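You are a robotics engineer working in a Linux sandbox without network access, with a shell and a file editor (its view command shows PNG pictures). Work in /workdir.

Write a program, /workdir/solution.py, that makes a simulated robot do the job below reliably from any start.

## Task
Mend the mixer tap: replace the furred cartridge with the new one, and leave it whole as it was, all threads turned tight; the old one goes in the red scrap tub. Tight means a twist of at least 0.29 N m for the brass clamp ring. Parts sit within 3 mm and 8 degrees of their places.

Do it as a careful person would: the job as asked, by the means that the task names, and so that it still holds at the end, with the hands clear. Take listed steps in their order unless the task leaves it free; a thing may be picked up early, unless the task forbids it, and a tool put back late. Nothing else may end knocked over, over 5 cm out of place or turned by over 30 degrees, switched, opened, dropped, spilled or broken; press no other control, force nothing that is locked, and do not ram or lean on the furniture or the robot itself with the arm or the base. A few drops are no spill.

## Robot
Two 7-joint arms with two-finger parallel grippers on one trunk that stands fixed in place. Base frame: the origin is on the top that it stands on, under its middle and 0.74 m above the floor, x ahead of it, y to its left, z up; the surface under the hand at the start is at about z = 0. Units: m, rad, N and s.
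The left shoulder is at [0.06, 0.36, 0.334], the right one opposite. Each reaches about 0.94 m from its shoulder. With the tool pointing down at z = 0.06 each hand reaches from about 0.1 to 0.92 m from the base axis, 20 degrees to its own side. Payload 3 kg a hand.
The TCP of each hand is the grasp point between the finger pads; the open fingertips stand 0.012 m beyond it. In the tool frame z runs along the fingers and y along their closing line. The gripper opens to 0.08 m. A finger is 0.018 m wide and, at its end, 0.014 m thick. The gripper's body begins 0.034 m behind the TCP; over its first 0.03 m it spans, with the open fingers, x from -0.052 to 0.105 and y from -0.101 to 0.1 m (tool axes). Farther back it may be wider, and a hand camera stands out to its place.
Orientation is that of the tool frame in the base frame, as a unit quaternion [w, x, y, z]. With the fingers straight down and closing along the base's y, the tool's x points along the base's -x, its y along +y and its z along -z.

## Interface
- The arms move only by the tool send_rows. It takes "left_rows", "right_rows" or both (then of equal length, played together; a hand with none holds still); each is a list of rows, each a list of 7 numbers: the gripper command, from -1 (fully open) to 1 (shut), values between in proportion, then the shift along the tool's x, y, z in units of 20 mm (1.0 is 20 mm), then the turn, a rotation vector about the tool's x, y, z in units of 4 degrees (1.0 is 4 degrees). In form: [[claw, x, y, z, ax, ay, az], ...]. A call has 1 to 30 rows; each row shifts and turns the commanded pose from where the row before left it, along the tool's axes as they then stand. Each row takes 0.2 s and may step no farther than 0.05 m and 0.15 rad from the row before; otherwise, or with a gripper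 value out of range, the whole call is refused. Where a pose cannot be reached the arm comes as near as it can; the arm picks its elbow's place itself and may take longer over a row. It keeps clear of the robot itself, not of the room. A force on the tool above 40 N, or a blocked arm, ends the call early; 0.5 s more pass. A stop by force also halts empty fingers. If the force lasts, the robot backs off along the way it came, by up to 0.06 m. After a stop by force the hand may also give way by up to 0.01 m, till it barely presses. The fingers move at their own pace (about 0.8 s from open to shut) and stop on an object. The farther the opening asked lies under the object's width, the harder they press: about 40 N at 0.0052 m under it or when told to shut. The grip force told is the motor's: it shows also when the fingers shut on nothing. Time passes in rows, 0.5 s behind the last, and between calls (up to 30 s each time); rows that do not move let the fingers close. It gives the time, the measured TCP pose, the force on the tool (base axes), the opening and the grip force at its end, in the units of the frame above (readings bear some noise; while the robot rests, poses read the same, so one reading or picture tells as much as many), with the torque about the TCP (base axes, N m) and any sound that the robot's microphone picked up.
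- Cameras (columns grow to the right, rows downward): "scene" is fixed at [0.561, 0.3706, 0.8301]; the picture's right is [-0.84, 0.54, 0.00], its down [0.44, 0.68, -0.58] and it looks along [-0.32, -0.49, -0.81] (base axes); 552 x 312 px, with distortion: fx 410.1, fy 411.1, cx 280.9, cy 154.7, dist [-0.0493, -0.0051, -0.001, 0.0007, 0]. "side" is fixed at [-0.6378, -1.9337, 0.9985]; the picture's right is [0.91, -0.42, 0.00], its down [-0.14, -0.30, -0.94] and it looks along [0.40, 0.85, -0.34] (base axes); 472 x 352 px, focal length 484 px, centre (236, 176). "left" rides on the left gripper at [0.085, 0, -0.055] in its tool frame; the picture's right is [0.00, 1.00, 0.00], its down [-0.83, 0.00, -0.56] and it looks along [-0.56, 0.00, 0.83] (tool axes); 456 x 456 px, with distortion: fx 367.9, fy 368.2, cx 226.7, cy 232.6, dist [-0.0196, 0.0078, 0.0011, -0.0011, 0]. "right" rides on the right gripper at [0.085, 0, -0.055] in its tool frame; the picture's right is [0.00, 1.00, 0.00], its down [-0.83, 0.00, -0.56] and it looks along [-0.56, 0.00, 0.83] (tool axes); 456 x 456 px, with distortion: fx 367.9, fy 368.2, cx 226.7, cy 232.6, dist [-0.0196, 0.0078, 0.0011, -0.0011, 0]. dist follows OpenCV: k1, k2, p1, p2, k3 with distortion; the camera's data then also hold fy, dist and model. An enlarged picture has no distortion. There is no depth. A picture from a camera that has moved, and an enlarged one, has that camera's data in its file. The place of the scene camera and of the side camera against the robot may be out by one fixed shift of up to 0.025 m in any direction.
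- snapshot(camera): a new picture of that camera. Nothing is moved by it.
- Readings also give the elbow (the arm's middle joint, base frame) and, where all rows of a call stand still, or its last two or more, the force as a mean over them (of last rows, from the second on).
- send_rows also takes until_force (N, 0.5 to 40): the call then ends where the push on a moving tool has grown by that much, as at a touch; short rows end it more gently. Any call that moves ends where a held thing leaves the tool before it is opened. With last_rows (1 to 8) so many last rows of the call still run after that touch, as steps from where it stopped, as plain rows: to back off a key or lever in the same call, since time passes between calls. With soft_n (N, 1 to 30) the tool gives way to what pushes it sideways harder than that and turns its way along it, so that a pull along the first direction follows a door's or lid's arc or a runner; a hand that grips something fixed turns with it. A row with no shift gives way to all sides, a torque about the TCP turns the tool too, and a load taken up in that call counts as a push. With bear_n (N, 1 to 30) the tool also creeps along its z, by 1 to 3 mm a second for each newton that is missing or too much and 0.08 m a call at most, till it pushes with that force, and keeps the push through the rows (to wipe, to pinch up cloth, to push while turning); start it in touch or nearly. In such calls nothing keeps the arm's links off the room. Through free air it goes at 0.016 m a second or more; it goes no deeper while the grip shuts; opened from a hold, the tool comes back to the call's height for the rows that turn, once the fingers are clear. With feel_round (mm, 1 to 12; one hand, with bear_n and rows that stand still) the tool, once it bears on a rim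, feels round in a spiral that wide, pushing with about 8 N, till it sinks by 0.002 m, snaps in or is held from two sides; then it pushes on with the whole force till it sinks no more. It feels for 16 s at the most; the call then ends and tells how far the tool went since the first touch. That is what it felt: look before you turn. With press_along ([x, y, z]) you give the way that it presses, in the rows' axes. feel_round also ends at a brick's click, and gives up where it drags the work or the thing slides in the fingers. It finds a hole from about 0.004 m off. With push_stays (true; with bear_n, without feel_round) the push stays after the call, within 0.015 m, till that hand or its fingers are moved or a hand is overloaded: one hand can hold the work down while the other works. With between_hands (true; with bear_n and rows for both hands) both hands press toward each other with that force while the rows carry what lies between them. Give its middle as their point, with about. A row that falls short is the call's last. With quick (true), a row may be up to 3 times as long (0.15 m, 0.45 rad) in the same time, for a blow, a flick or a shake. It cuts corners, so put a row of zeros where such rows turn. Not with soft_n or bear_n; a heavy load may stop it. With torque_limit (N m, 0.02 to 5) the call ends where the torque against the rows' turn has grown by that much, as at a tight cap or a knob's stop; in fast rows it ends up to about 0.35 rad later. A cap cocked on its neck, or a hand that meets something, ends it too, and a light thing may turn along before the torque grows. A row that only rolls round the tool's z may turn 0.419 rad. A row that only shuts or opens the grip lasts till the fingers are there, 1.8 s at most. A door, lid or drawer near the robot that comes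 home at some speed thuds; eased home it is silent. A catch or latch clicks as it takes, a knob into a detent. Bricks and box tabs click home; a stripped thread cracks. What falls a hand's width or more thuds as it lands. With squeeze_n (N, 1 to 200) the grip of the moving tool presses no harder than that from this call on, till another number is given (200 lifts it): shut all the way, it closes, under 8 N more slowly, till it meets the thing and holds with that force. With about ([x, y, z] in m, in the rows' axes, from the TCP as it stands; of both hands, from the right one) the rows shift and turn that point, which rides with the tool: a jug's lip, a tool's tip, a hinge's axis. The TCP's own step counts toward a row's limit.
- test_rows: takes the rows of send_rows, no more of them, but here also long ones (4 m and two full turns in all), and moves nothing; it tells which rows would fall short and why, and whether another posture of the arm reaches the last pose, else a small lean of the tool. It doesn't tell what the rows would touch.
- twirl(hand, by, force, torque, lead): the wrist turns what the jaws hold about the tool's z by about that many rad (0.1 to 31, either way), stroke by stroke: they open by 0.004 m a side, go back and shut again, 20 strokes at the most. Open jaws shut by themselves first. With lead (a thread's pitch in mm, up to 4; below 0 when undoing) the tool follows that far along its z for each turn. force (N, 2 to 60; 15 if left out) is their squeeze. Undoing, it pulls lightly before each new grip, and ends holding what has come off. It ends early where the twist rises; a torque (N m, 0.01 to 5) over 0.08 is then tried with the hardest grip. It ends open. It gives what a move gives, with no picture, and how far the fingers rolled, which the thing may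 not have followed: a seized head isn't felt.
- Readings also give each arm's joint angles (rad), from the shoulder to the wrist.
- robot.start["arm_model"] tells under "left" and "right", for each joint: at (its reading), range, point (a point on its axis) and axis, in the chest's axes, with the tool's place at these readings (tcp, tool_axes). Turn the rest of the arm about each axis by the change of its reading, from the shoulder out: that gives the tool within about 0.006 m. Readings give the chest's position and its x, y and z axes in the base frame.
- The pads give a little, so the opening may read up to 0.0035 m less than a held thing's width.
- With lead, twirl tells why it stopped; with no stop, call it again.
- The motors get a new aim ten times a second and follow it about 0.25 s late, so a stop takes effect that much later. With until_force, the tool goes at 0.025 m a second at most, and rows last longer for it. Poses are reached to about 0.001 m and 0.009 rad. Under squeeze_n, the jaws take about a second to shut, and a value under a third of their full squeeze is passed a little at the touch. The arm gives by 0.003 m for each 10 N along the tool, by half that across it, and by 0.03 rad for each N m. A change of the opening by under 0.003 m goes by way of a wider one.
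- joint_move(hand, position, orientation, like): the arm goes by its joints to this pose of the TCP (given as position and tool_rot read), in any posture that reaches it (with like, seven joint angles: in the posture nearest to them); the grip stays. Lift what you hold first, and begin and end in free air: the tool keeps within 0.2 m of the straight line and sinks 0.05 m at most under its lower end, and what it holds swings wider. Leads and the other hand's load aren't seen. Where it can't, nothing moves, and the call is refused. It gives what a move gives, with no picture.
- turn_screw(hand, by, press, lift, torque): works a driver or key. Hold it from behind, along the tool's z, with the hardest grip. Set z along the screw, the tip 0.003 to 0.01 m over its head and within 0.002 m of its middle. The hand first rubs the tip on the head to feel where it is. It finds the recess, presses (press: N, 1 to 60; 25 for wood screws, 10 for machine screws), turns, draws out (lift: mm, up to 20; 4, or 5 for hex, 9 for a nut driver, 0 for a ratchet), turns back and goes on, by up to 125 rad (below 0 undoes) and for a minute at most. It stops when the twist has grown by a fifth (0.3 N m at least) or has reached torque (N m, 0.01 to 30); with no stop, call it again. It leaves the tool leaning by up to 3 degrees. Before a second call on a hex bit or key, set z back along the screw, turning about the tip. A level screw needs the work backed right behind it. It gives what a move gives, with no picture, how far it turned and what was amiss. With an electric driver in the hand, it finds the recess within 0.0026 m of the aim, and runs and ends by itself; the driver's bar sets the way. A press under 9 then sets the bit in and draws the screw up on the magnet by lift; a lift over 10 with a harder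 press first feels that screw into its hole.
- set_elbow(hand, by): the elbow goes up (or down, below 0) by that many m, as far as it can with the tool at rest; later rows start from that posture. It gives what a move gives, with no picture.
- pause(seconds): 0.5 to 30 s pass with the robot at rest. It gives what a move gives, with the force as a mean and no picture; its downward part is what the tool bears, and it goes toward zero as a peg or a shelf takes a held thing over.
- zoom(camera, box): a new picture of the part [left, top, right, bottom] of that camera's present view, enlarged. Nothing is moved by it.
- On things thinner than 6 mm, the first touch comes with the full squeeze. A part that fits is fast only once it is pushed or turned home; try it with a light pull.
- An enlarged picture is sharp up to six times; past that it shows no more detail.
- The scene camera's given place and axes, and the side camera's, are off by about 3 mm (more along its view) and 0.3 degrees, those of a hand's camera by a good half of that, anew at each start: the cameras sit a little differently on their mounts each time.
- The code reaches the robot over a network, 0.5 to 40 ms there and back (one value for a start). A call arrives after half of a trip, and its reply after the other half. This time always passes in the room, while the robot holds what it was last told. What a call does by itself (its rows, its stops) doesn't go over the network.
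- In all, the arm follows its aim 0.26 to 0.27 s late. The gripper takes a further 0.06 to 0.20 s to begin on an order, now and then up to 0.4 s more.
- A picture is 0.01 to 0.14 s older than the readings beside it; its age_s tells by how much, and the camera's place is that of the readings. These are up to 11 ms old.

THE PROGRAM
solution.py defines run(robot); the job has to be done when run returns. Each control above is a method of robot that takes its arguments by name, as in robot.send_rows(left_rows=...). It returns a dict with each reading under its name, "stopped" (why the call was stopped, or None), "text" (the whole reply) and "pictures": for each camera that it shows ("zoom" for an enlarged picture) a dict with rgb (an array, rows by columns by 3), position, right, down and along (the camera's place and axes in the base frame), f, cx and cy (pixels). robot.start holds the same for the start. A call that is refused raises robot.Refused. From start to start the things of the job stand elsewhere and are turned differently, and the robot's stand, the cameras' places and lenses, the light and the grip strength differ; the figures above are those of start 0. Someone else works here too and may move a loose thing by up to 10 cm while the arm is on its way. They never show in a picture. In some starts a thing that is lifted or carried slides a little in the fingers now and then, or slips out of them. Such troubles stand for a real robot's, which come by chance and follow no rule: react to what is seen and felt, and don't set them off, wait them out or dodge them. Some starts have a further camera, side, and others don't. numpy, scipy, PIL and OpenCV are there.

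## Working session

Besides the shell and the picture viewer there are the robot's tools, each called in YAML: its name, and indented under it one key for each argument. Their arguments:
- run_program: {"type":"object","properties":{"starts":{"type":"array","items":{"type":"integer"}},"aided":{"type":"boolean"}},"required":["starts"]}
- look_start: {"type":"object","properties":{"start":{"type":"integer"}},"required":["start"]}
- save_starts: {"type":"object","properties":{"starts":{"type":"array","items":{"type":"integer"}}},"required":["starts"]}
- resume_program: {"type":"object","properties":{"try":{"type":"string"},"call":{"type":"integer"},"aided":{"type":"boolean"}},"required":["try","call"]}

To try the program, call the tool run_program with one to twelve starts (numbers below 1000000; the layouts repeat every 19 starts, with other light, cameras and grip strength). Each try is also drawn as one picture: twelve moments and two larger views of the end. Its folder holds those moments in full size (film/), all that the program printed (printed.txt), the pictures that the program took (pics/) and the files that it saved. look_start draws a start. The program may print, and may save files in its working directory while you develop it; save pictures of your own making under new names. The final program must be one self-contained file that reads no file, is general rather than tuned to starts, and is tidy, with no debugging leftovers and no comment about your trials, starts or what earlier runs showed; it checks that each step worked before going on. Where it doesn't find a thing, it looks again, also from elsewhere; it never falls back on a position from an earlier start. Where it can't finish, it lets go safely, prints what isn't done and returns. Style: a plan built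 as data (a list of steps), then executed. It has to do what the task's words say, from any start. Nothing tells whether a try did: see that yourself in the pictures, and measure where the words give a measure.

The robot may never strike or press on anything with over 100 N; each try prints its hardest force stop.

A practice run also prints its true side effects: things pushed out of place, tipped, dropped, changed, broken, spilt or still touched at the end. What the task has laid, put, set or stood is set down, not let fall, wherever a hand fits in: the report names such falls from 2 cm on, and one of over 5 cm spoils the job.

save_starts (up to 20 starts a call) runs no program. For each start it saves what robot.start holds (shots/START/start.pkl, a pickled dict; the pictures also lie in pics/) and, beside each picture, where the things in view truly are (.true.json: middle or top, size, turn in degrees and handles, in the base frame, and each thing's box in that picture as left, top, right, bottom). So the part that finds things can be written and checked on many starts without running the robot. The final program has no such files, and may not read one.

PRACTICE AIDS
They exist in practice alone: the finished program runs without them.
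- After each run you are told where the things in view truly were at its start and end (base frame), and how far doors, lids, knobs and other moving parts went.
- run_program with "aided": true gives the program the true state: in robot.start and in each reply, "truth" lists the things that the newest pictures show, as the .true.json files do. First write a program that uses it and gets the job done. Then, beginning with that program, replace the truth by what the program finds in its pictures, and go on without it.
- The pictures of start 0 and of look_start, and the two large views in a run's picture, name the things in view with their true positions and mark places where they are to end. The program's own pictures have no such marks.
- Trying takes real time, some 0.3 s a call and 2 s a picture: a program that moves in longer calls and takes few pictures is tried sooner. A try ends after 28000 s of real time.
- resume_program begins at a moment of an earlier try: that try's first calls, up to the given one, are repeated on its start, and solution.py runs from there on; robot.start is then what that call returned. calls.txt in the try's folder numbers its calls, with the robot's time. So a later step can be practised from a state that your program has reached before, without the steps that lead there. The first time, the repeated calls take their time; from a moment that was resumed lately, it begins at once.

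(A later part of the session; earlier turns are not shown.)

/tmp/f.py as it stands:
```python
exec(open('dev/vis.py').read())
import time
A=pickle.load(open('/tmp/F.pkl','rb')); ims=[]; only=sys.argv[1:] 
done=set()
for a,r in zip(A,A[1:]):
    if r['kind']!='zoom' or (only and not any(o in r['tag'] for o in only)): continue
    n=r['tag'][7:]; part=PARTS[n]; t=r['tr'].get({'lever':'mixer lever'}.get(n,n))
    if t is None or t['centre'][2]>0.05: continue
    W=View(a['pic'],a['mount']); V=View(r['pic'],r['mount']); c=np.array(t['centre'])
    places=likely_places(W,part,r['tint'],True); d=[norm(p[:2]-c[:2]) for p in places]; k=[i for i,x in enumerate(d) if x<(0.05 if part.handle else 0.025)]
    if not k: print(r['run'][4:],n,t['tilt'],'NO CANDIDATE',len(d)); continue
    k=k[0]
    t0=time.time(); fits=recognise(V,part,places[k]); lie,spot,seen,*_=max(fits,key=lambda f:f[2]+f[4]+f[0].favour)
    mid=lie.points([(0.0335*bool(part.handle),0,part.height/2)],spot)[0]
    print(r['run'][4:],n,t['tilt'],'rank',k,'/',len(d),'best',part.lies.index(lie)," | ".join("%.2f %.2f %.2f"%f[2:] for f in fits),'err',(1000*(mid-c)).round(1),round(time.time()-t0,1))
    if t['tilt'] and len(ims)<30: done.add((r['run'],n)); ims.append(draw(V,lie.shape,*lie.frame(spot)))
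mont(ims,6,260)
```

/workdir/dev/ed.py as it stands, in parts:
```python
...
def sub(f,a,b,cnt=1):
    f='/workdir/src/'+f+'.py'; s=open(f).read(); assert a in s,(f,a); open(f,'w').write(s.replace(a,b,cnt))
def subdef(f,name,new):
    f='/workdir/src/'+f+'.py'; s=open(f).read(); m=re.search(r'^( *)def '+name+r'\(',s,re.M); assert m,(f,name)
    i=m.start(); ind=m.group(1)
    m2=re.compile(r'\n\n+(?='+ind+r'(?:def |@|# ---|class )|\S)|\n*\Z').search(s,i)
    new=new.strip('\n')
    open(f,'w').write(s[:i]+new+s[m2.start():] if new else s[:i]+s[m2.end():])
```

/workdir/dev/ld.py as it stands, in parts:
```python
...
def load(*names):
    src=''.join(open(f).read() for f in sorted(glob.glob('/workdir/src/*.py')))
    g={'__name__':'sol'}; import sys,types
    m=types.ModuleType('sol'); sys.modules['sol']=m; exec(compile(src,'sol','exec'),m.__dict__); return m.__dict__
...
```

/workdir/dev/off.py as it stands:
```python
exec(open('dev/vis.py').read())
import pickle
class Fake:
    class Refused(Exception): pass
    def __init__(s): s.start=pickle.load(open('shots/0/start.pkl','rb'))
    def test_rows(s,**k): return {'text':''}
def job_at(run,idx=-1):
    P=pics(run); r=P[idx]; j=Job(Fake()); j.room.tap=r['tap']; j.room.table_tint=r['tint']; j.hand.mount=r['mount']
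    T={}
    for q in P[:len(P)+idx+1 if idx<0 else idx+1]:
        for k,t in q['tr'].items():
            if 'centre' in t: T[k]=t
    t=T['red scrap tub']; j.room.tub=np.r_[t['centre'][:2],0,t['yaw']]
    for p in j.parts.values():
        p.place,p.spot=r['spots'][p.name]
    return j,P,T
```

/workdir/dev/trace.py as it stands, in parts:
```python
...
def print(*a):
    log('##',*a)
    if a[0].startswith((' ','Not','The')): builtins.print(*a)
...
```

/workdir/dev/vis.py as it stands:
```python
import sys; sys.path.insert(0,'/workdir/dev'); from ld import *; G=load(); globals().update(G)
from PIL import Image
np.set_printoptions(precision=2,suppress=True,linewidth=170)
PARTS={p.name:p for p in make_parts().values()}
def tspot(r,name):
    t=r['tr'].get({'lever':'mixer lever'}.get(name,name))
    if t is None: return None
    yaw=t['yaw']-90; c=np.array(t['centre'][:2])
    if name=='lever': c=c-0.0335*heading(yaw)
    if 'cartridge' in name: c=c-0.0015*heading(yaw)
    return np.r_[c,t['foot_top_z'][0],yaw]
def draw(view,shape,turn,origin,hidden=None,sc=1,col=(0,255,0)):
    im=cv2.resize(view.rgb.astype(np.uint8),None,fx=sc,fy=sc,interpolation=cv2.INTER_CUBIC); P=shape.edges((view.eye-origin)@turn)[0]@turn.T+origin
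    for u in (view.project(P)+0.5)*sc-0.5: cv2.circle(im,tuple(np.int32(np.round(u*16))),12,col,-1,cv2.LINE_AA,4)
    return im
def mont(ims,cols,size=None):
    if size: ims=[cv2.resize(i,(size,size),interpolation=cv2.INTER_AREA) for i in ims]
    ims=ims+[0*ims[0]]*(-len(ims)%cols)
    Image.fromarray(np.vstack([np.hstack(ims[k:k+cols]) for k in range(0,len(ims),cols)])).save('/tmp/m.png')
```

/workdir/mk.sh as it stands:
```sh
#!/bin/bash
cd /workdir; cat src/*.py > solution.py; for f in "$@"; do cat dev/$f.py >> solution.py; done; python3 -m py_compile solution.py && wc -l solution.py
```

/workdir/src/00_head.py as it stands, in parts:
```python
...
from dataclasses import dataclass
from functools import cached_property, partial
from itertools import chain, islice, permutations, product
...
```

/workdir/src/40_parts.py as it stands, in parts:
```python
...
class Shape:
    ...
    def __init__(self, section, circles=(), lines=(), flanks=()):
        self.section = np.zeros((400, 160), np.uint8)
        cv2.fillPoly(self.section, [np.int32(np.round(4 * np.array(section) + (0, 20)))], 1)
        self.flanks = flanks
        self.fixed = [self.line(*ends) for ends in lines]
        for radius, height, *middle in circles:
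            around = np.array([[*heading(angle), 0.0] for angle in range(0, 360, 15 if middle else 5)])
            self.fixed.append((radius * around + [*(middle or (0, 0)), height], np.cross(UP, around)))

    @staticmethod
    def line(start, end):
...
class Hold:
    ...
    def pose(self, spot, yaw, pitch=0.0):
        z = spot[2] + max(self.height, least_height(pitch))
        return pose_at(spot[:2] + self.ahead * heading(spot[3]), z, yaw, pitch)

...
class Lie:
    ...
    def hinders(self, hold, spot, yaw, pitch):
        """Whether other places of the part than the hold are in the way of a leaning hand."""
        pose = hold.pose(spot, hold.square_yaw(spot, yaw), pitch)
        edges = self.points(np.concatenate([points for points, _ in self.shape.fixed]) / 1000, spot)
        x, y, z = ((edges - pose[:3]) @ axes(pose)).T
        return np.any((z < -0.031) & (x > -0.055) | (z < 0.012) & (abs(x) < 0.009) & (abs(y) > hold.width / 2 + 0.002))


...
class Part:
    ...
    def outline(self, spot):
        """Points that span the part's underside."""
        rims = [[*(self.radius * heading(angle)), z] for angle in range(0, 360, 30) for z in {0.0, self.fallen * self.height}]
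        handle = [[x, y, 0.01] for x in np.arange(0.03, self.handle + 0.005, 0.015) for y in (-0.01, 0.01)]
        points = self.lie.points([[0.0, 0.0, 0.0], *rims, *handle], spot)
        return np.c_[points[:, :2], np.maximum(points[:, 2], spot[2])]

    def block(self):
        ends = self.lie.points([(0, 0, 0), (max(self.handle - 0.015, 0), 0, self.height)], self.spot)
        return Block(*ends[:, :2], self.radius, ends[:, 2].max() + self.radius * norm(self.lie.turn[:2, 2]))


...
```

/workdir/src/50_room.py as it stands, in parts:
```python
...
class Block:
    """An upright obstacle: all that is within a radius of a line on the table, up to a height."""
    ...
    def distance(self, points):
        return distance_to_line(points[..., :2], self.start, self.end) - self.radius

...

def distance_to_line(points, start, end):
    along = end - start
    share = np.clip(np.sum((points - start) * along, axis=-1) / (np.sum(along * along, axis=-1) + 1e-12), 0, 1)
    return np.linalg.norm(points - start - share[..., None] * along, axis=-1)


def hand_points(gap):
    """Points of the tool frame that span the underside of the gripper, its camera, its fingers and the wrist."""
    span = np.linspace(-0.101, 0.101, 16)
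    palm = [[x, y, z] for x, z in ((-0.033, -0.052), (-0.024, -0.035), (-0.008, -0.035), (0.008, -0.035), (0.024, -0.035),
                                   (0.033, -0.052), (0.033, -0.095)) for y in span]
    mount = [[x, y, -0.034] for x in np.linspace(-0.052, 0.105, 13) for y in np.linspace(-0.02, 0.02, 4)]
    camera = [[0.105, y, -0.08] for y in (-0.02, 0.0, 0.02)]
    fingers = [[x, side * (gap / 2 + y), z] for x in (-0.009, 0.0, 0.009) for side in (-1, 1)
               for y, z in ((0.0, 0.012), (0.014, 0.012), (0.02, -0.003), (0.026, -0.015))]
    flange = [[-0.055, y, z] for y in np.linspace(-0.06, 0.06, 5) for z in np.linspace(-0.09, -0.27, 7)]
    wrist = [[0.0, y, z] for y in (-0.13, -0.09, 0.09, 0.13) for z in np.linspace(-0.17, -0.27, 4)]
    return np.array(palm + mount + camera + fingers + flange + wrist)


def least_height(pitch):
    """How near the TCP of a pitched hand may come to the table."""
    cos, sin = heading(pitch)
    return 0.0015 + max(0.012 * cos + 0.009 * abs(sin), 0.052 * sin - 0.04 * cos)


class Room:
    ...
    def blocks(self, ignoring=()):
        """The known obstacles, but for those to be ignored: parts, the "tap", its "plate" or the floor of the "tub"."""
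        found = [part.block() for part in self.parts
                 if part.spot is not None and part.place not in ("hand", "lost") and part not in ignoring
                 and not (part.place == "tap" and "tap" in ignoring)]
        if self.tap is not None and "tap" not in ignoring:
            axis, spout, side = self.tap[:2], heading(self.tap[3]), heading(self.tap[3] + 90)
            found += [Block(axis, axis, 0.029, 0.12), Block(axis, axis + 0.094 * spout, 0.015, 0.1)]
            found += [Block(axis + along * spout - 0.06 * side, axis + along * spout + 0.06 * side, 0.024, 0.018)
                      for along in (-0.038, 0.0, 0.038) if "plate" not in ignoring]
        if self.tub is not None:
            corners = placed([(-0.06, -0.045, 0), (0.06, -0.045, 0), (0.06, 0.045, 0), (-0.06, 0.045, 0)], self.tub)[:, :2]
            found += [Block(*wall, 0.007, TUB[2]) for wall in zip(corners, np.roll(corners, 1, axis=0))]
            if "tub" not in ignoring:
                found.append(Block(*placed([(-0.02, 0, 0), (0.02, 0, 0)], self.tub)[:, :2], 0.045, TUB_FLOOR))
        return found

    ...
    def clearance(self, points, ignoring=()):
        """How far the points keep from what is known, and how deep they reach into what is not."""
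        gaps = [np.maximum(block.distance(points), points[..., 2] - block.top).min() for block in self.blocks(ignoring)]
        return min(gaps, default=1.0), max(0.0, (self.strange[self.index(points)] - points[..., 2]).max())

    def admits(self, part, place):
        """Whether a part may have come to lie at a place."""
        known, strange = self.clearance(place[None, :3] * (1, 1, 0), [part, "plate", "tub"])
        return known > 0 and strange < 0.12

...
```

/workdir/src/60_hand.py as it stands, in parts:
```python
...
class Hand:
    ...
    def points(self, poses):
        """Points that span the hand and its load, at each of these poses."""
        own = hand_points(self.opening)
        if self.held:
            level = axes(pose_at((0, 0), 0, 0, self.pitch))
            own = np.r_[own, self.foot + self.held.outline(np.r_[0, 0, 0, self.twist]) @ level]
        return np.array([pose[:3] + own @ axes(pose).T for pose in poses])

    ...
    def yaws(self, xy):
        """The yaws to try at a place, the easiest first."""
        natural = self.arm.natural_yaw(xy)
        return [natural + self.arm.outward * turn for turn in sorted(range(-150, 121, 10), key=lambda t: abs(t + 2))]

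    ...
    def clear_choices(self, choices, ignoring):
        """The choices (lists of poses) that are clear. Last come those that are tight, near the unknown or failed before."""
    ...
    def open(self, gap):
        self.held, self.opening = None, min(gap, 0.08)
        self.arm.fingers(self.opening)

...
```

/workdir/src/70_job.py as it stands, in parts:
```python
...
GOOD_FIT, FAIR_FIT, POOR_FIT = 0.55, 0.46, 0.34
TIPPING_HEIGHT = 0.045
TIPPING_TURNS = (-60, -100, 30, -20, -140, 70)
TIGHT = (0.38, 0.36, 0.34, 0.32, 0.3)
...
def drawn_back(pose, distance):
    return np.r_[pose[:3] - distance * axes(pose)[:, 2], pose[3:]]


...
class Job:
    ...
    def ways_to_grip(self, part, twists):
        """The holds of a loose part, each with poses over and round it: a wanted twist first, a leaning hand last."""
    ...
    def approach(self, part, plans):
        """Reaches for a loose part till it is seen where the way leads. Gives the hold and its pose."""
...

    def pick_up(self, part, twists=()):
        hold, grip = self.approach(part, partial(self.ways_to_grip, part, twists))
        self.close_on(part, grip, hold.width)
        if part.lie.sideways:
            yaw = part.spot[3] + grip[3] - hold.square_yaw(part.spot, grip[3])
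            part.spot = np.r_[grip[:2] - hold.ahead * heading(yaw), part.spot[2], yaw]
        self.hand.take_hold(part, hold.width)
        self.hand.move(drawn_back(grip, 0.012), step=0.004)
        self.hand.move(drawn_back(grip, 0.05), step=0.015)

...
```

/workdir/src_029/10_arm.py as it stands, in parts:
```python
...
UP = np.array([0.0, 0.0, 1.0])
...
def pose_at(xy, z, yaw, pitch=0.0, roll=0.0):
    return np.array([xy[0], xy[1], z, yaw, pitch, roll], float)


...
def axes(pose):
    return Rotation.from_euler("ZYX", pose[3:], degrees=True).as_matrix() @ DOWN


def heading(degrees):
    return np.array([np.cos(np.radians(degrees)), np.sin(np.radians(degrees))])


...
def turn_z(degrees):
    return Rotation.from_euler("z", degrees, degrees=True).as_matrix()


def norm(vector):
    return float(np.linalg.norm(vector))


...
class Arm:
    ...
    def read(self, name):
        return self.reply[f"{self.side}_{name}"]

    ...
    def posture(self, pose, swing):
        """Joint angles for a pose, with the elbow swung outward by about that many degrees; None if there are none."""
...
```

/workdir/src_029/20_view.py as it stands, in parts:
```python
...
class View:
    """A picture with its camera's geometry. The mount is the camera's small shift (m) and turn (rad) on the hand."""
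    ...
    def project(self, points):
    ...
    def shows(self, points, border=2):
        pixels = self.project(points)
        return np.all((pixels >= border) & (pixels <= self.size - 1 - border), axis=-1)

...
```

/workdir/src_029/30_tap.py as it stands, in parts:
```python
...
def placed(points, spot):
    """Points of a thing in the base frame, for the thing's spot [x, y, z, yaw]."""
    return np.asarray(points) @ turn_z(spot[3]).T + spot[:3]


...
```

View /tmp/m.png

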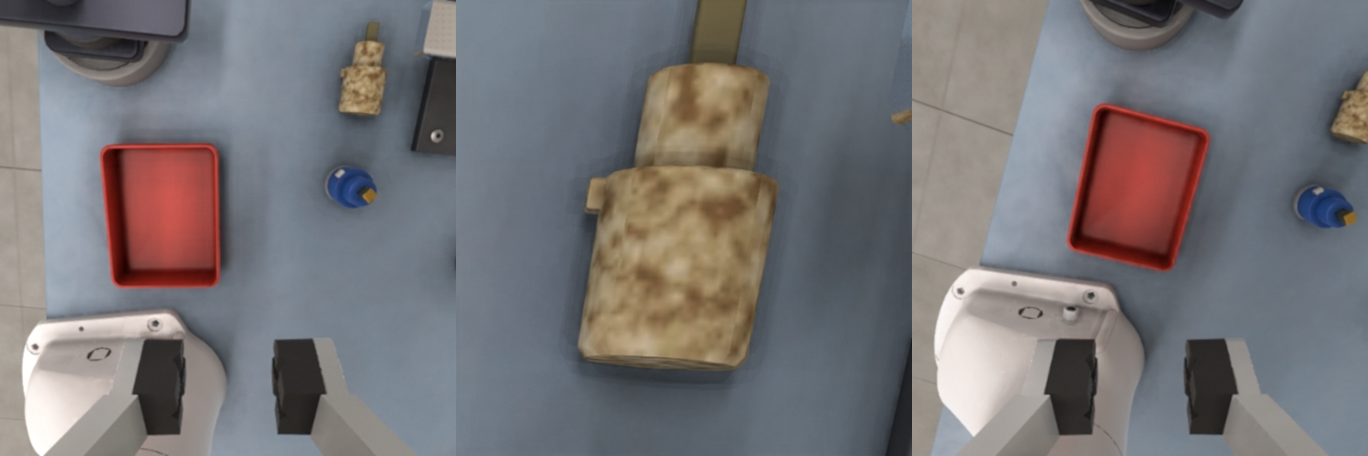

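```bash
cd /workdir; cat > /tmp/a.py <<'E'
exec(open('dev/off.py').read())
j,P,T=job_at('031_start31')
ims=[]
tap=j.room.tap
for r in [r for r in P if r['n']<30][:9]:
    v=View(r['pic'],j.hand.mount)
    if not v.shows(tap[:3]+0.05*UP): continue
    im=cv2.resize(np.uint8(v.rgb),None,fx=1.5,fy=1.5,interpolation=cv2.INTER_CUBIC)
    for x,z,c in ((0.03,0.1,(0,255,0)),(0.109,0.1,(0,255,0)),(0.109,0.06,(255,0,0)),(0.07,0.1,(0,255,0))):
        for y in (-0.015,0.015):
            u=(v.project(placed([x,y,z],tap))+0.5)*1.5-0.5; cv2.circle(im,tuple(np.int32(np.round(u))),2,c,-1)
    ims.append(cv2.resize(im,(600,600))); print(r['n'],r['kind'],v.eye)
mont(ims[:6],3)
E
python3 /tmp/a.py; python3 -c "
import json;d=json.load(open('shots/0/pics/'+sorted(__import__('os').listdir('shots/0/pics'))[-1]));print(json.dumps(d)[:3000])"
```

```text
4 snapshot [0.33 0.12 0.58]
5 zoom [0.33 0.12 0.58]
8 snapshot [ 0.21 -0.08  0.58]
9 zoom [ 0.21 -0.08  0.58]
13 snapshot [0.26 0.   0.34]
14 zoom [0.26 0.   0.34]
18 snapshot [0.29 0.06 0.34]
19 zoom [0.29 0.06 0.34]
23 snapshot [0.35 0.07 0.34]
{"time_s": 0.0, "things": [{"name": "new cartridge", "centre": [0.245, -0.167, 0.036], "size": [0.035, 0.038, 0.072], "yaw": 152.0, "tilt": 0, "foot_top_z": [0.0, 0.073], "box": [240, 219, 248, 236]}, {"name": "chrome dome", "centre": [0.34, 0.0, 0.12], "size": [0.054, 0.054, 0.034], "yaw": -90.0, "tilt": 0, "foot_top_z": [0.103, 0.137], "box": [245, 190, 253, 199]}, {"name": "mixer lever", "centre": [0.306, 0.0, 0.155], "size": [0.042, 0.109, 0.033], "yaw": -90.0, "tilt": 0, "foot_top_z": [0.139, 0.172], "box": [244, 184, 251, 192]}, {"name": "red scrap tub", "top": [0.055, -0.16, 0.004], "size": [0.12, 0.09], "yaw": 96.0}, {"name": "leaflet", "centre": [0.524, -0.058, 0.133], "size": [0.42, 0.193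, 0.265], "yaw": -90.0, "tilt": 0, "foot_top_z": [0.0, 0.265], "box": [253, 151, 326, 235]}]}
```

View /tmp/m.png

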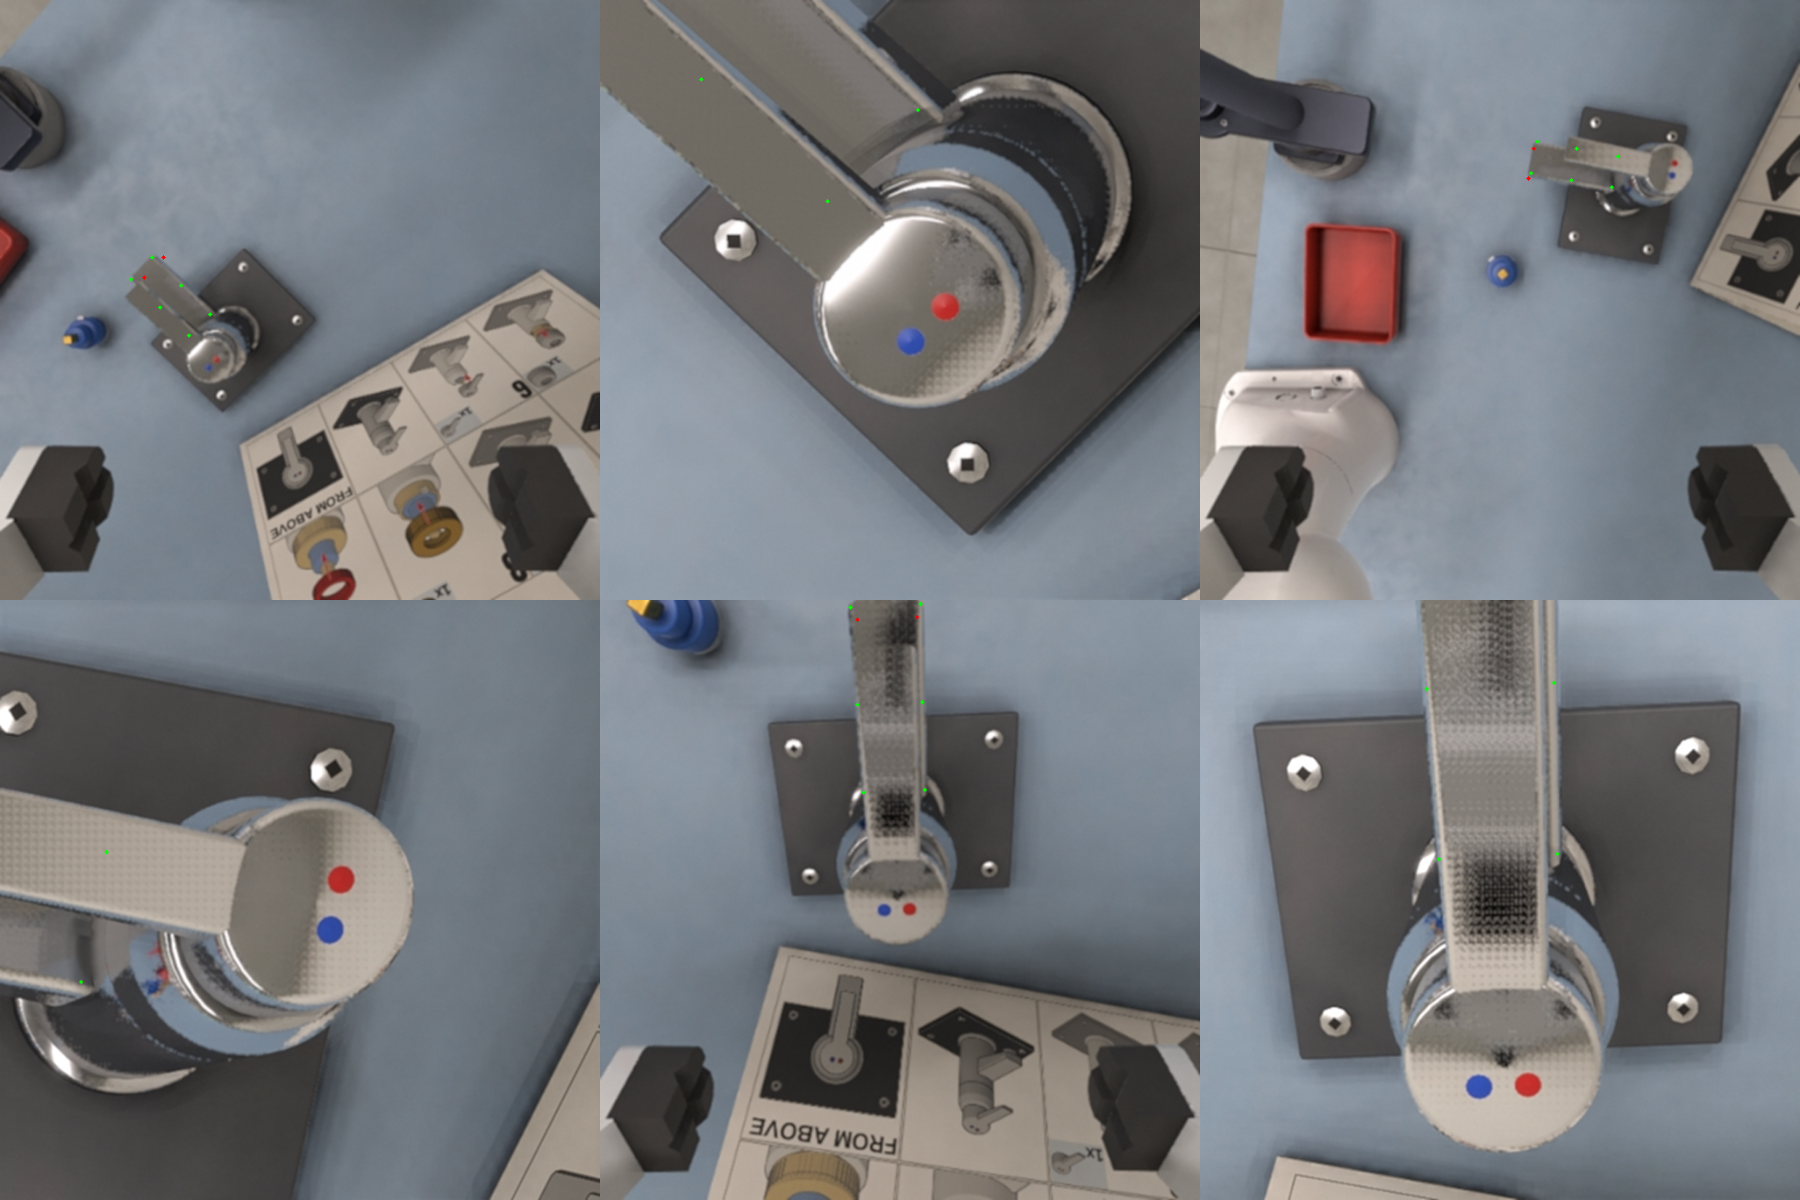

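```bash
cd /workdir; cat > /tmp/a.py <<'E'
exec(open('dev/off.py').read())
ims=[]
for run in ('031_start37','031_start31','029_start4','029_start39'):
  j,P,T=job_at(run)
  tap=j.room.tap; seen=[]
  for r in P:
    if r['kind']!='snapshot' or r['n']<60: continue
    v=View(r['pic'],j.hand.mount); c=placed([0.1,0,0.08],tap)
    if not v.shows(c,40): continue
    d=(v.eye-c)/norm(v.eye-c)
    if any(norm(d-e)<0.25 for e in seen) or d[2]>0.93: continue
    u=v.project(c)
    if u[1]>310: continue
    seen.append(d)
    half=int(v.focal[0]*0.06/norm(v.eye-c)); sc=400/(2*half)
    M=np.array([[sc,0,-sc*(u[0]-half)],[0,sc,-sc*(u[1]-half)]])
    im=cv2.warpAffine(np.uint8(v.rgb),M,(400,400),flags=cv2.INTER_CUBIC)
    for x,z,col in ((0.11,0.1,(0,255,0)),(0.11,0.085,(255,255,0)),(0.11,0.07,(255,0,0)),(0.05,0.085,(255,255,0)),(0.05,0.07,(255,0,0))):
        for y in (-0.015,0.015):
            q=M@np.r_[v.project(placed([x,y,z],tap)),1]; cv2.circle(im,tuple(np.int32(np.round(q))),2,col,-1)
    ims.append(im); print(run,r['n'],(d@turn_z(tap[3])).round(2))
mont(ims[:12],4)
E
python3 /tmp/a.py
```

```text
029_start4 829 [0.02 0.41 0.91]
```

View /tmp/m.png

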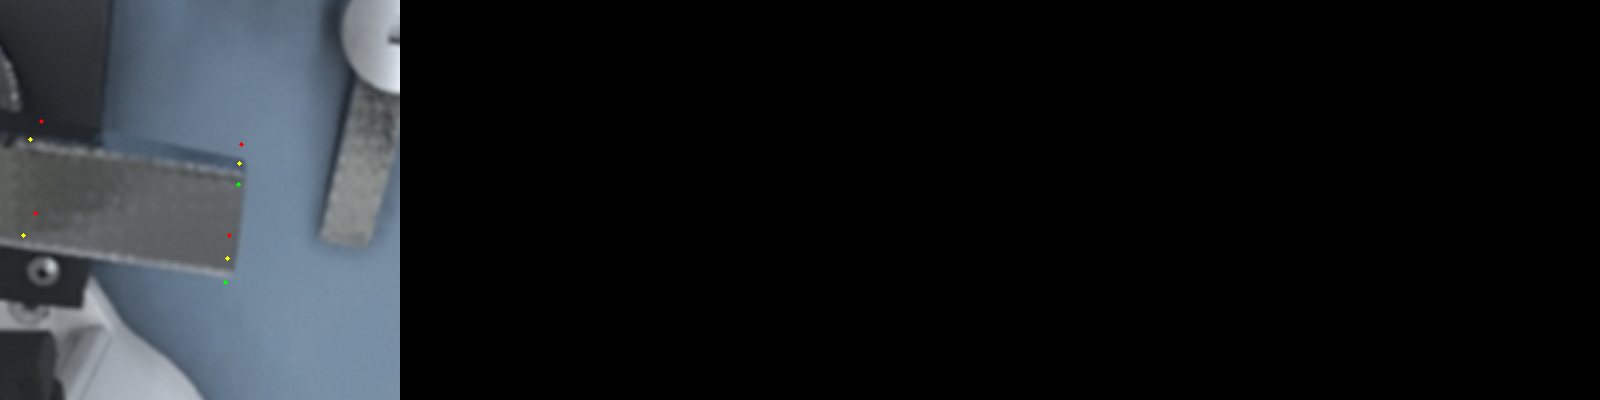

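```bash
cd /workdir; cp -r src src_031; cat dev/ed.py; cat > /tmp/e.py <<'E'
import sys; sys.path.insert(0,'dev'); from ed import *
sub('50_room','''            found += [Block(axis, axis, 0.029, 0.12), Block(axis, axis + 0.094 * spout, 0.015, 0.1)]
''','''            found.append(Block(axis, axis, 0.029, 0.12))
            found += [Block(axis + across * side, axis + across * side + 0.105 * spout, 0.008, 0.096)
                      for across in (-0.008, 0.008) if "spout" not in ignoring]
''')
sub('50_room','''parts, the "tap", its "plate" or the floor of the "tub"."""''','''parts, "tap", "spout", "plate", the floor of the "tub"."""''')
sub('50_room','''[part, "plate", "tub"])''','''[part, "spout", "plate", "tub"])''')
sub('70_job','''    def pick_up(self, part, twists=()):
        hold, grip = self.approach(part, partial(self.ways_to_grip, part, twists))
''','''    def ways_to_shove(self, part):
        """Poses by which the shut fingers push a part out of a tight place, those that leave it the most room first."""
        block, ground = part.block(), self.room.ground(part.spot)[0]

        def room_at(shift, ignoring):
            return self.room.clearance(part.outline(part.spot + (*shift, 0, 0)), [part, *ignoring])[0]

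        lines = [line for line in map(heading, range(0, 360, 30))
                 if all(room_at(length * line, [ground, "spout"]) > 0 for length in (0.015, 0.04, SHOVE))]
        lines.sort(key=lambda line: -room_at(SHOVE * line, ["plate"]))
        for line, pitch, lead in product(lines, (0, 25, -25, 45), (0.02, 0.035)):
            middle = (block.start + block.end) / 2
            start = next(at for at in middle - np.arange(0, 0.2, 0.003)[:, None] * line if block.distance(at) > lead)
            for yaw in self.hand.yaws(start):
                first = pose_at(start, part.spot[2] + least_height(pitch) + 0.003, yaw, pitch)
                last = first + (*(SHOVE + lead - 0.01) * line, 0, 0, 0, 0)
                way = [drawn_back(first, 0.08), first, last, drawn_back(last, 0.08)]
                if self.room.clearance(self.hand.points(way[:2]), [ground])[0] > 0.002:
                    yield way

    def pick_up(self, part, twists=()):
        hold, grip = self.approach(part, partial(self.ways_to_grip, part, twists))
''')
sub('70_job','''TIPPING_HEIGHT = 0.045
''','''SHOVE = 0.06
TIPPING_HEIGHT = 0.045
''')
E
python3 /tmp/e.py; ./mk.sh trace
cat > /tmp/mc.py <<'E'
exec(open('dev/off.py').read())
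from collections import Counter
import sys,time
rng=np.random.default_rng(0)
def first(j,part):
    clear=False
    for k,(hold,ways) in enumerate(j.ways_to_grip(part,())):
        j.hand.opening=min(hold.width+hold.spare,0.08)
        for w in j.hand.clear_choices(ways,[part,j.room.ground(part.spot)[0]]):
            clear=True
            if ok(j,w[1]): return k
    return -2 if clear else -1
def shove(j,part):
    j.hand.opening=0; n=0
    for w in j.hand.clear_choices(j.ways_to_shove(part),[part,j.room.ground(part.spot)[0]]):
        n+=1
        if n>80: break
        if ok(j,w[1]) and ok(j,w[2]): return w
def ok(j,p):
    pts=j.hand.points([p])[0]
    if any(np.maximum(b.distance(pts)+0.02,pts[:,2]-b.top).min()<0 for b in j.room.robot): return False
    return j.arm.posture(p,35) is not None
if __name__=='__main__':
 rows=[]
 for key,li in (('old cartridge',1),('lever',2),('clamp ring',0)):
  C=Counter(); ims=[]
  for s in (31,36,39):
    j,P,T=job_at(f'029_start{s}'); part=j.parts[key]
    for p in j.parts.values():
        if p.place=='lost': p.place='hand'
    if key!='old cartridge': j.parts['old cartridge'].place='hand'
    part.place='table'; part.lie=part.lies[li]
    im=np.full((500,500,3),255,np.uint8); px=lambda p:tuple(np.int32(np.round(250+1000*(np.array(p[:2])-j.room.tap[:2]))))
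    for b in j.room.blocks([part])+j.room.robot: cv2.line(im,px(b.start),px(b.end),(int(220-1200*min(b.top,0.15)),)*3,int(2000*b.radius))
    n=0
    while n<30:
        xy=j.room.tap[:2]+rng.uniform(0.05,0.2)*heading(rng.uniform(0,360))
        part.spot=np.r_[xy,0,rng.uniform(0,360)]; g,part.spot[2]=j.room.ground(part.spot)
        pts=np.concatenate([part.outline(part.spot),part.outline(part.spot).mean(axis=0)[None]])
        bl=j.room.blocks([part,g,'spout'])+j.room.robot
        if xy[0]<-0.03 or min(b.distance(pts).min() for b in bl)<-0.003: continue
        n+=1; k=first(j,part); b=part.block(); col={-1:(255,0,0),-2:(255,0,255),0:(0,160,0)}.get(k,(0,0,255)); tag='grip'
        if k<0:
            t=time.time(); tag='stuck'
            for m in range(3):
                w=shove(j,part)
                if w is None: break
                d=(w[2]-w[1])[:2]; d=d/norm(d)*SHOVE; cv2.arrowedLine(im,px(part.spot),px(part.spot[:2]+d),(255,128,0),1)
                part.spot[:2]+=d; part.spot[2]=j.room.ground(part.spot)[1]
                if first(j,part)>=0: tag=f'shove{m+1}'; col=(255,160,0); break
            print(tag,round(time.time()-t),end='; ',flush=True)
        C[tag]+=1
        cv2.line(im,px(b.start),px(b.end),col,3); cv2.circle(im,px(b.start),5,col,-1)
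    rows.append(im)
  print(key,li,C,flush=True)
 mont(rows,3)
E
timeout 570 python3 /tmp/mc.py
```

```text
import re
def sub(f,a,b,cnt=1):
    f='/workdir/src/'+f+'.py'; s=open(f).read(); assert a in s,(f,a); open(f,'w').write(s.replace(a,b,cnt))
def subdef(f,name,new):
    f='/workdir/src/'+f+'.py'; s=open(f).read(); m=re.search(r'^( *)def '+name+r'\(',s,re.M); assert m,(f,name)
    i=m.start(); ind=m.group(1)
    m2=re.compile(r'\n\n+(?='+ind+r'(?:def |@|# ---|class )|\S)|\n*\Z').search(s,i)
    new=new.strip('\n')
    open(f,'w').write(s[:i]+new+s[m2.start():] if new else s[:i]+s[m2.end():])
1958 solution.py
```

```bash
cd /workdir; cat > /tmp/a.py <<'E'
__name__='x'
exec(open('/tmp/mc.py').read())
import cProfile
j,P,T=job_at('031_start31'); part=j.parts['old cartridge']; part.lie=part.lies[1]; print(part.place,part.spot)
def f():
    t=time.time(); print(first(j,part),time.time()-t,flush=True)
    t=time.time(); j.hand.opening=0; W=list(j.hand.clear_choices(j.ways_to_shove(part),[part,'table'])); print(len(W),time.time()-t,flush=True)
    for w in W[:10]: print(w[1],w[2][:2]-w[1][:2],ok(j,w[1]),ok(j,w[2]),flush=True)
cProfile.run('f()','/tmp/prof')
import pstats; pstats.Stats('/tmp/prof').sort_stats('cumtime').print_stats(14)
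E
timeout 300 python3 /tmp/a.py 2>&1 | cut -c1-170; uptime
```

```text
table [  0.22  -0.02   0.   -89.68]
-1 0.7251880168914795
0 6.968796491622925
Tue Dec 22 02:55:27 2026    /tmp/prof

         1796503 function calls in 7.694 seconds

   Ordered by: cumulative time
   List reduced from 130 to 14 due to restriction <14>

   ncalls  tottime  percall  cumtime  percall filename:lineno(function)
        1    0.000    0.000    7.694    7.694 {built-in method builtins.exec}
        1    0.000    0.000    7.694    7.694 <string>:1(<module>)
        1    0.000    0.000    7.694    7.694 /tmp/a.py:5(f)
        9    0.001    0.000    7.647    0.850 sol:1064(clear_choices)
       10    0.039    0.004    6.856    0.686 sol:1457(ways_to_shove)
     1472    0.258    0.000    5.636    0.004 sol:979(clearance)
    25928    0.114    0.000    3.736    0.000 sol:877(distance)
    25928    1.642    0.000    3.623    0.000 sol:888(distance_to_line)
     1431    0.102    0.000    1.502    0.001 sol:1023(points)
     1472    0.169    0.000    1.325    0.001 sol:953(blocks)
     1431    0.285    0.000    1.198    0.001 sol:894(hand_points)
   112949    1.177    0.000    1.177    0.000 {method 'reduce' of 'numpy.ufunc' objects}


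 02:55:28 up  9:22,  0 users,  load average: 0.15, 0.09, 0.29
```

```bash
cd /workdir; python3 - <<'E'
s=open('/tmp/mc.py').read()
s=s.replace("if __name__=='__main__':","if 'NOMAIN' not in globals():")
s=s.replace("""            t=time.time(); tag='stuck'
            for m in range(3):""","""            t=time.time(); tag='stuck'
            keep=j.room.parts; j.room.parts=[part]; alone=first(j,part)>=0; j.room.parts=keep
            if alone: tag='neighbour'; col=(0,200,200)
            for m in range(0 if alone else 3):""")
open('/tmp/mc.py','w').write(s)
E
timeout 570 python3 /tmp/mc.py
```

```text
neighbour 0; stuck 5; stuck 6; neighbour 0; stuck 5; neighbour 2; stuck 6; stuck 6; stuck 6; stuck 14; stuck 8; stuck 8; stuck 5; neighbour 0; stuck 7; stuck 9; stuck 2; stuck 5; neighbour 1; stuck 7; stuck 6; stuck 5; stuck 2; stuck 8; stuck 4; stuck 8; stuck 8; neighbour 0; stuck 4; neighbour 0; stuck 6; stuck 5; stuck 8; old cartridge 1 Counter({'grip': 57, 'stuck': 26, 'neighbour': 7})
stuck 5; neighbour 0; stuck 5; stuck 3; stuck 4; stuck 3; stuck 10; stuck 2; stuck 3; stuck 5; stuck 8; stuck 15; shove1 5; stuck 12; stuck 6; shove1 7; stuck 8; stuck 8; stuck 9; stuck 7; stuck 9; stuck 5; stuck 10; stuck 8; stuck 10; neighbour 0; stuck 5; stuck 5; neighbour 0; stuck 9; stuck 14; stuck 4; stuck 3; neighbour 0; stuck 7; stuck 3; stuck 3; stuck 15; stuck 3; stuck 7; stuck 3; neighbour 0; stuck 7; lever 2 Counter({'grip': 47, 'stuck': 36, 'neighbour': 5, 'shove1': 2})
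stuck 4; stuck 4; stuck 5; stuck 5; neighbour 0; neighbour 0; stuck 6; stuck 6; stuck 6; stuck 3; stuck 4; stuck 4; stuck 3; stuck 4; neighbour 0; stuck 5; stuck 6; stuck 6; 
```

View /tmp/m.png

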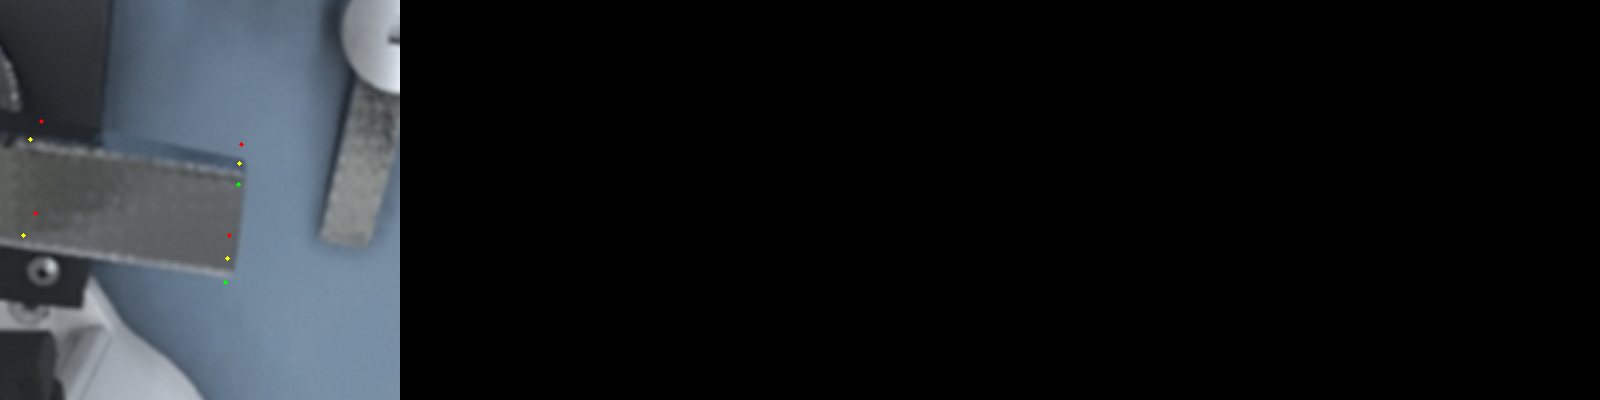

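```bash
cd /workdir; cat > /tmp/e.py <<'E'
import sys; sys.path.insert(0,'dev'); from ed import *
sub('00_head','from functools import cached_property, partial','from functools import cache, cached_property, partial')
sub('50_room','def hand_points(gap):','@cache\ndef hand_points(gap):')
subdef('50_room','distance_to_line','''def distance_to_line(points, start, end):
    (x, y), (dx, dy) = (np.moveaxis(vectors, -1, 0) for vectors in (points - start, end - start))
    share = np.clip((x * dx + y * dy) / (dx * dx + dy * dy + 1e-12), 0, 1)
    return np.hypot(x - share * dx, y - share * dy)
''')
E
python3 /tmp/e.py; ./mk.sh trace
python3 - <<'E'
s=open('/tmp/mc.py').read()
s=s.replace("(('old cartridge',1),('lever',2),('clamp ring',0))","[(('old cartridge',1),('lever',2),('clamp ring',0))[int(sys.argv[1])]]").replace("mont(rows,3)","mont(rows,3); import shutil; Image.fromarray(np.hstack(rows)).save(f'/tmp/mc{sys.argv[1]}.png')")
open('/tmp/mc.py','w').write(s)
E
cat > /tmp/mcall.sh <<'E'
cd /workdir; export OMP_NUM_THREADS=1 OPENBLAS_NUM_THREADS=1; for i in 0 1 2; do timeout 560 python3 /tmp/mc.py $i > /tmp/mc$i.txt 2>&1 & done; wait; tail -qn1 /tmp/mc[012].txt | sed 's/.*; //'
python3 -c "
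from PIL import Image; import numpy as np
Image.fromarray(np.vstack([np.array(Image.open(f'/tmp/mc{i}.png')) for i in range(3)])).save('/tmp/m.png')"
E
time bash /tmp/mcall.sh
```

```text
1959 solution.py
old cartridge 1 Counter({'grip': 57, 'stuck': 26, 'neighbour': 7})
lever 2 Counter({'grip': 52, 'stuck': 30, 'neighbour': 6, 'shove1': 2})
clamp ring 0 Counter({'grip': 53, 'stuck': 31, 'neighbour': 6})
real	3m11.096s
user	6m12.382s
sys	0m0.681s
```

View /tmp/m.png

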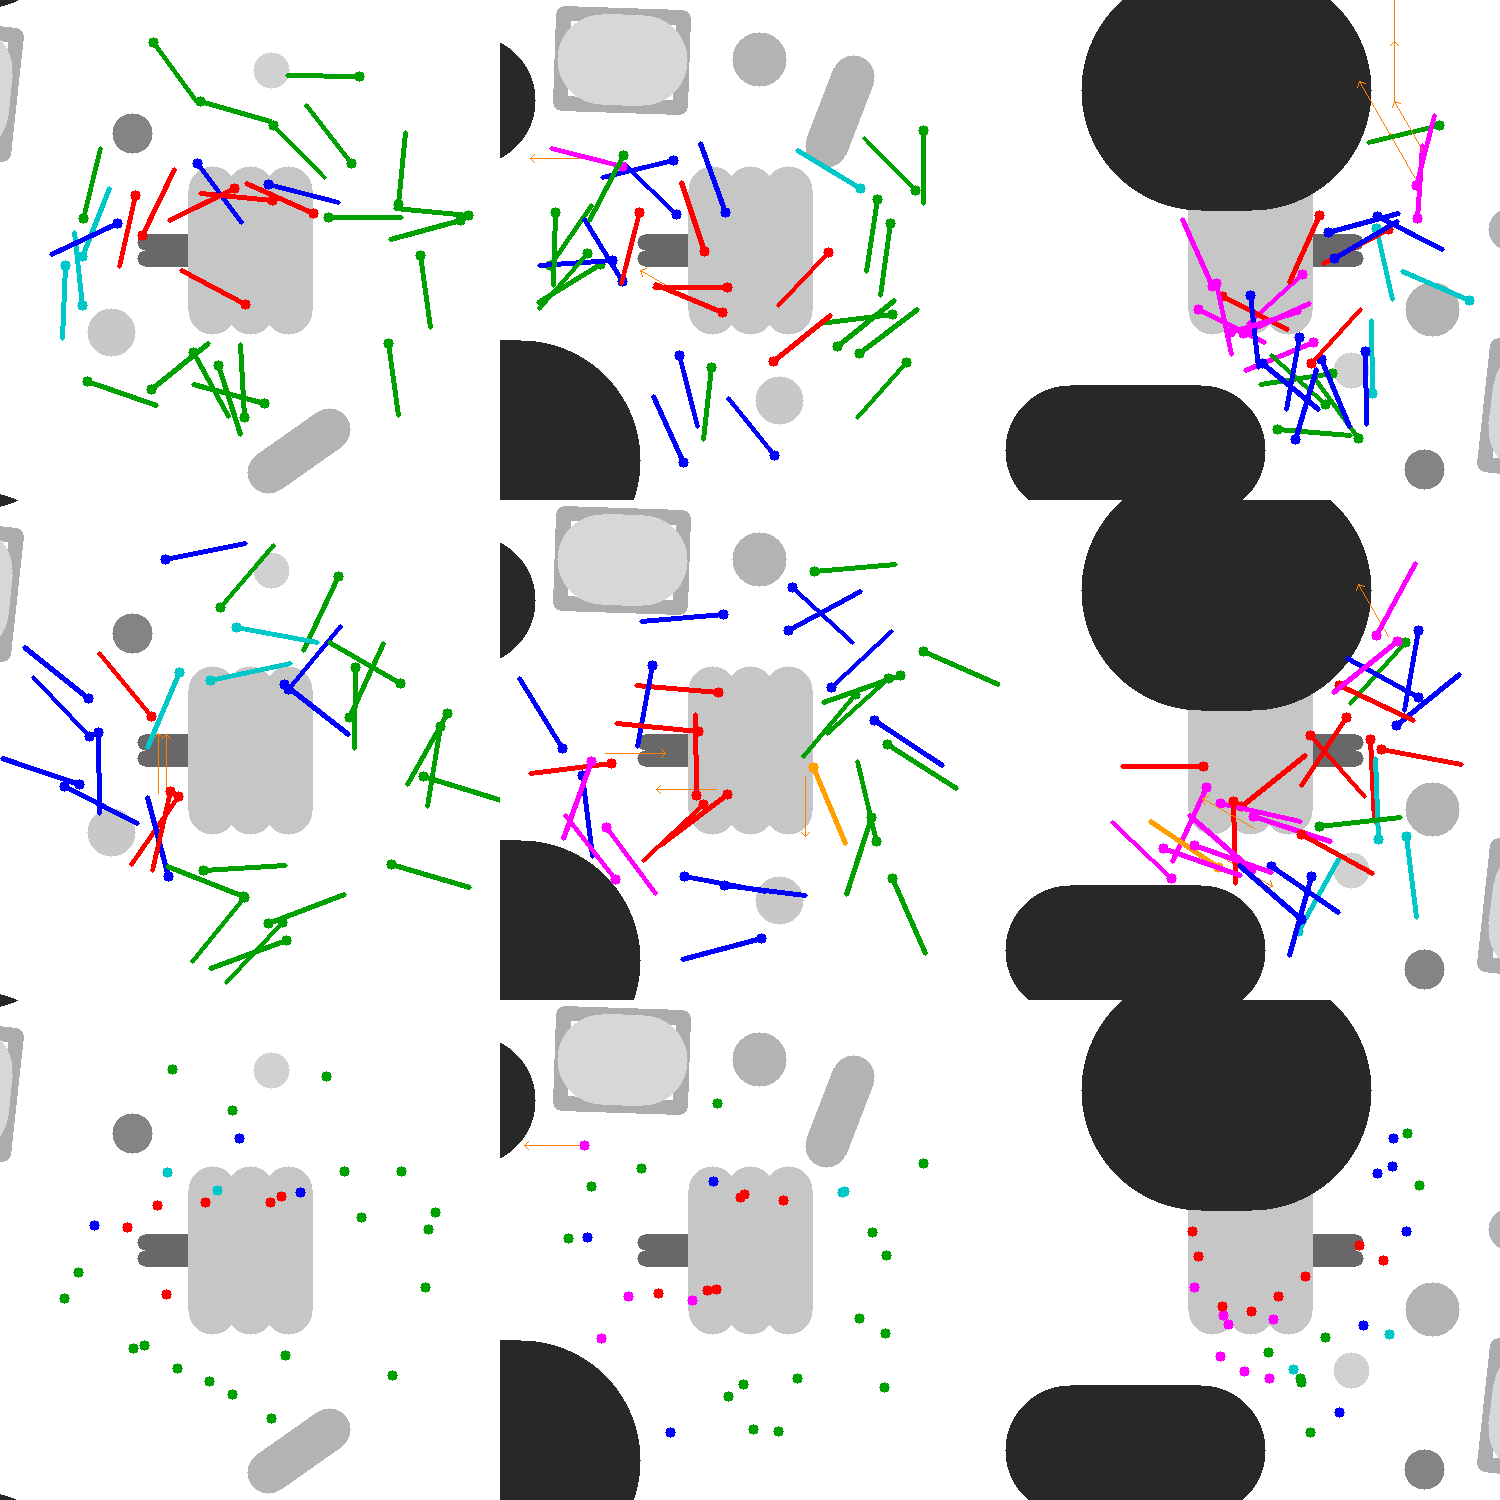

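```bash
cd /workdir; cat > /tmp/e.py <<'E'
import sys; sys.path.insert(0,'dev'); from ed import *
subdef('70_job','ways_to_shove','''    def ways_to_drag(self, part):
        """Poses over and on a part, and those by which the shut fingertips draw it to where it has the most room."""
        room, ground = self.room, self.room.ground(part.spot)[0]

        def room_at(shift, *ignoring):
            points = part.outline(part.spot + shift[:4])
            known, strange = room.clearance(points, [part, *ignoring])
            return min(known, *(block.distance(points).min() + 0.03 for block in room.robot)) - strange

        shifts = [pose_at(DRAG * heading(angle), 0.0, 0.0) for angle in range(0, 360, 30)]
        shifts = [shift for shift in shifts if all(room_at(share * shift, ground, "spout") > 0 for share in (0.3, 0.6, 1.0))]
        touches = [pose_at(point, point[2] + least_height(pitch), yaw, pitch)
                   for pitch, yaw, point in product((0, -25, 25, 45), self.hand.yaws(part.spot), part.crest())]
        touches = [touch for touch in touches if room.clearance(self.hand.points([touch]), [part])[0] > 0.002]
        for shift, touch in product(sorted(shifts, key=lambda shift: -room_at(shift, "plate"))[:5], touches[::1 + len(touches) // 60]):
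            yield [drawn_back(touch, 0.06), touch, touch + shift, drawn_back(touch + shift, 0.06)]
''')
sub('70_job','SHOVE = 0.06','DRAG = 0.07')
sub('40_parts','''            self.fixed.append((radius * around + [*(middle or (0, 0)), height], np.cross(UP, around)))
''','''            self.fixed.append((radius * around + [*(middle or (0, 0)), height], np.cross(UP, around)))
        self.points = np.concatenate([points for points, _ in self.fixed]) / 1000
''')
sub('40_parts','''        edges = self.points(np.concatenate([points for points, _ in self.shape.fixed]) / 1000, spot)
        x, y, z = ((edges - pose[:3]) @ axes(pose)).T
''','''        x, y, z = ((self.points(self.shape.points, spot) - pose[:3]) @ axes(pose)).T
''')
sub('40_parts','''    def block(self):
''','''    def crest(self):
        """A few points on top of the part's round body."""
        own = self.lie.shape.points
        points = self.lie.points(own[np.hypot(own[:, 0], own[:, 1]) < self.radius + 0.002], self.spot)
        top = points[points[:, 2] > points[:, 2].max() - 0.0015]
        return (0.8 * top + 0.2 * top.mean(axis=0))[::1 + len(top) // 12]

    def block(self):
''')
E
python3 /tmp/e.py; ./mk.sh trace
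python3 - <<'E'
s=open('/tmp/mc.py').read()
s=s.replace("ways_to_shove","ways_to_drag").replace("SHOVE","DRAG").replace("alone=first(j,part)>=0","alone=False").replace("[part,j.room.ground(part.spot)[0]]):\n        n+=1","[part]):\n        n+=1")
open('/tmp/mc.py','w').write(s)
E
time bash /tmp/mcall.sh
```

```text
1963 solution.py
old cartridge 1 Counter({'grip': 57, 'stuck': 16, 'shove1': 14, 'shove2': 3})
lever 2 Counter({'grip': 52, 'stuck': 26, 'shove1': 9, 'shove2': 3})
clamp ring 0 Counter({'grip': 53, 'stuck': 21, 'shove1': 14, 'shove2': 2})
real	3m44.649s
user	6m41.036s
sys	0m0.563s
```

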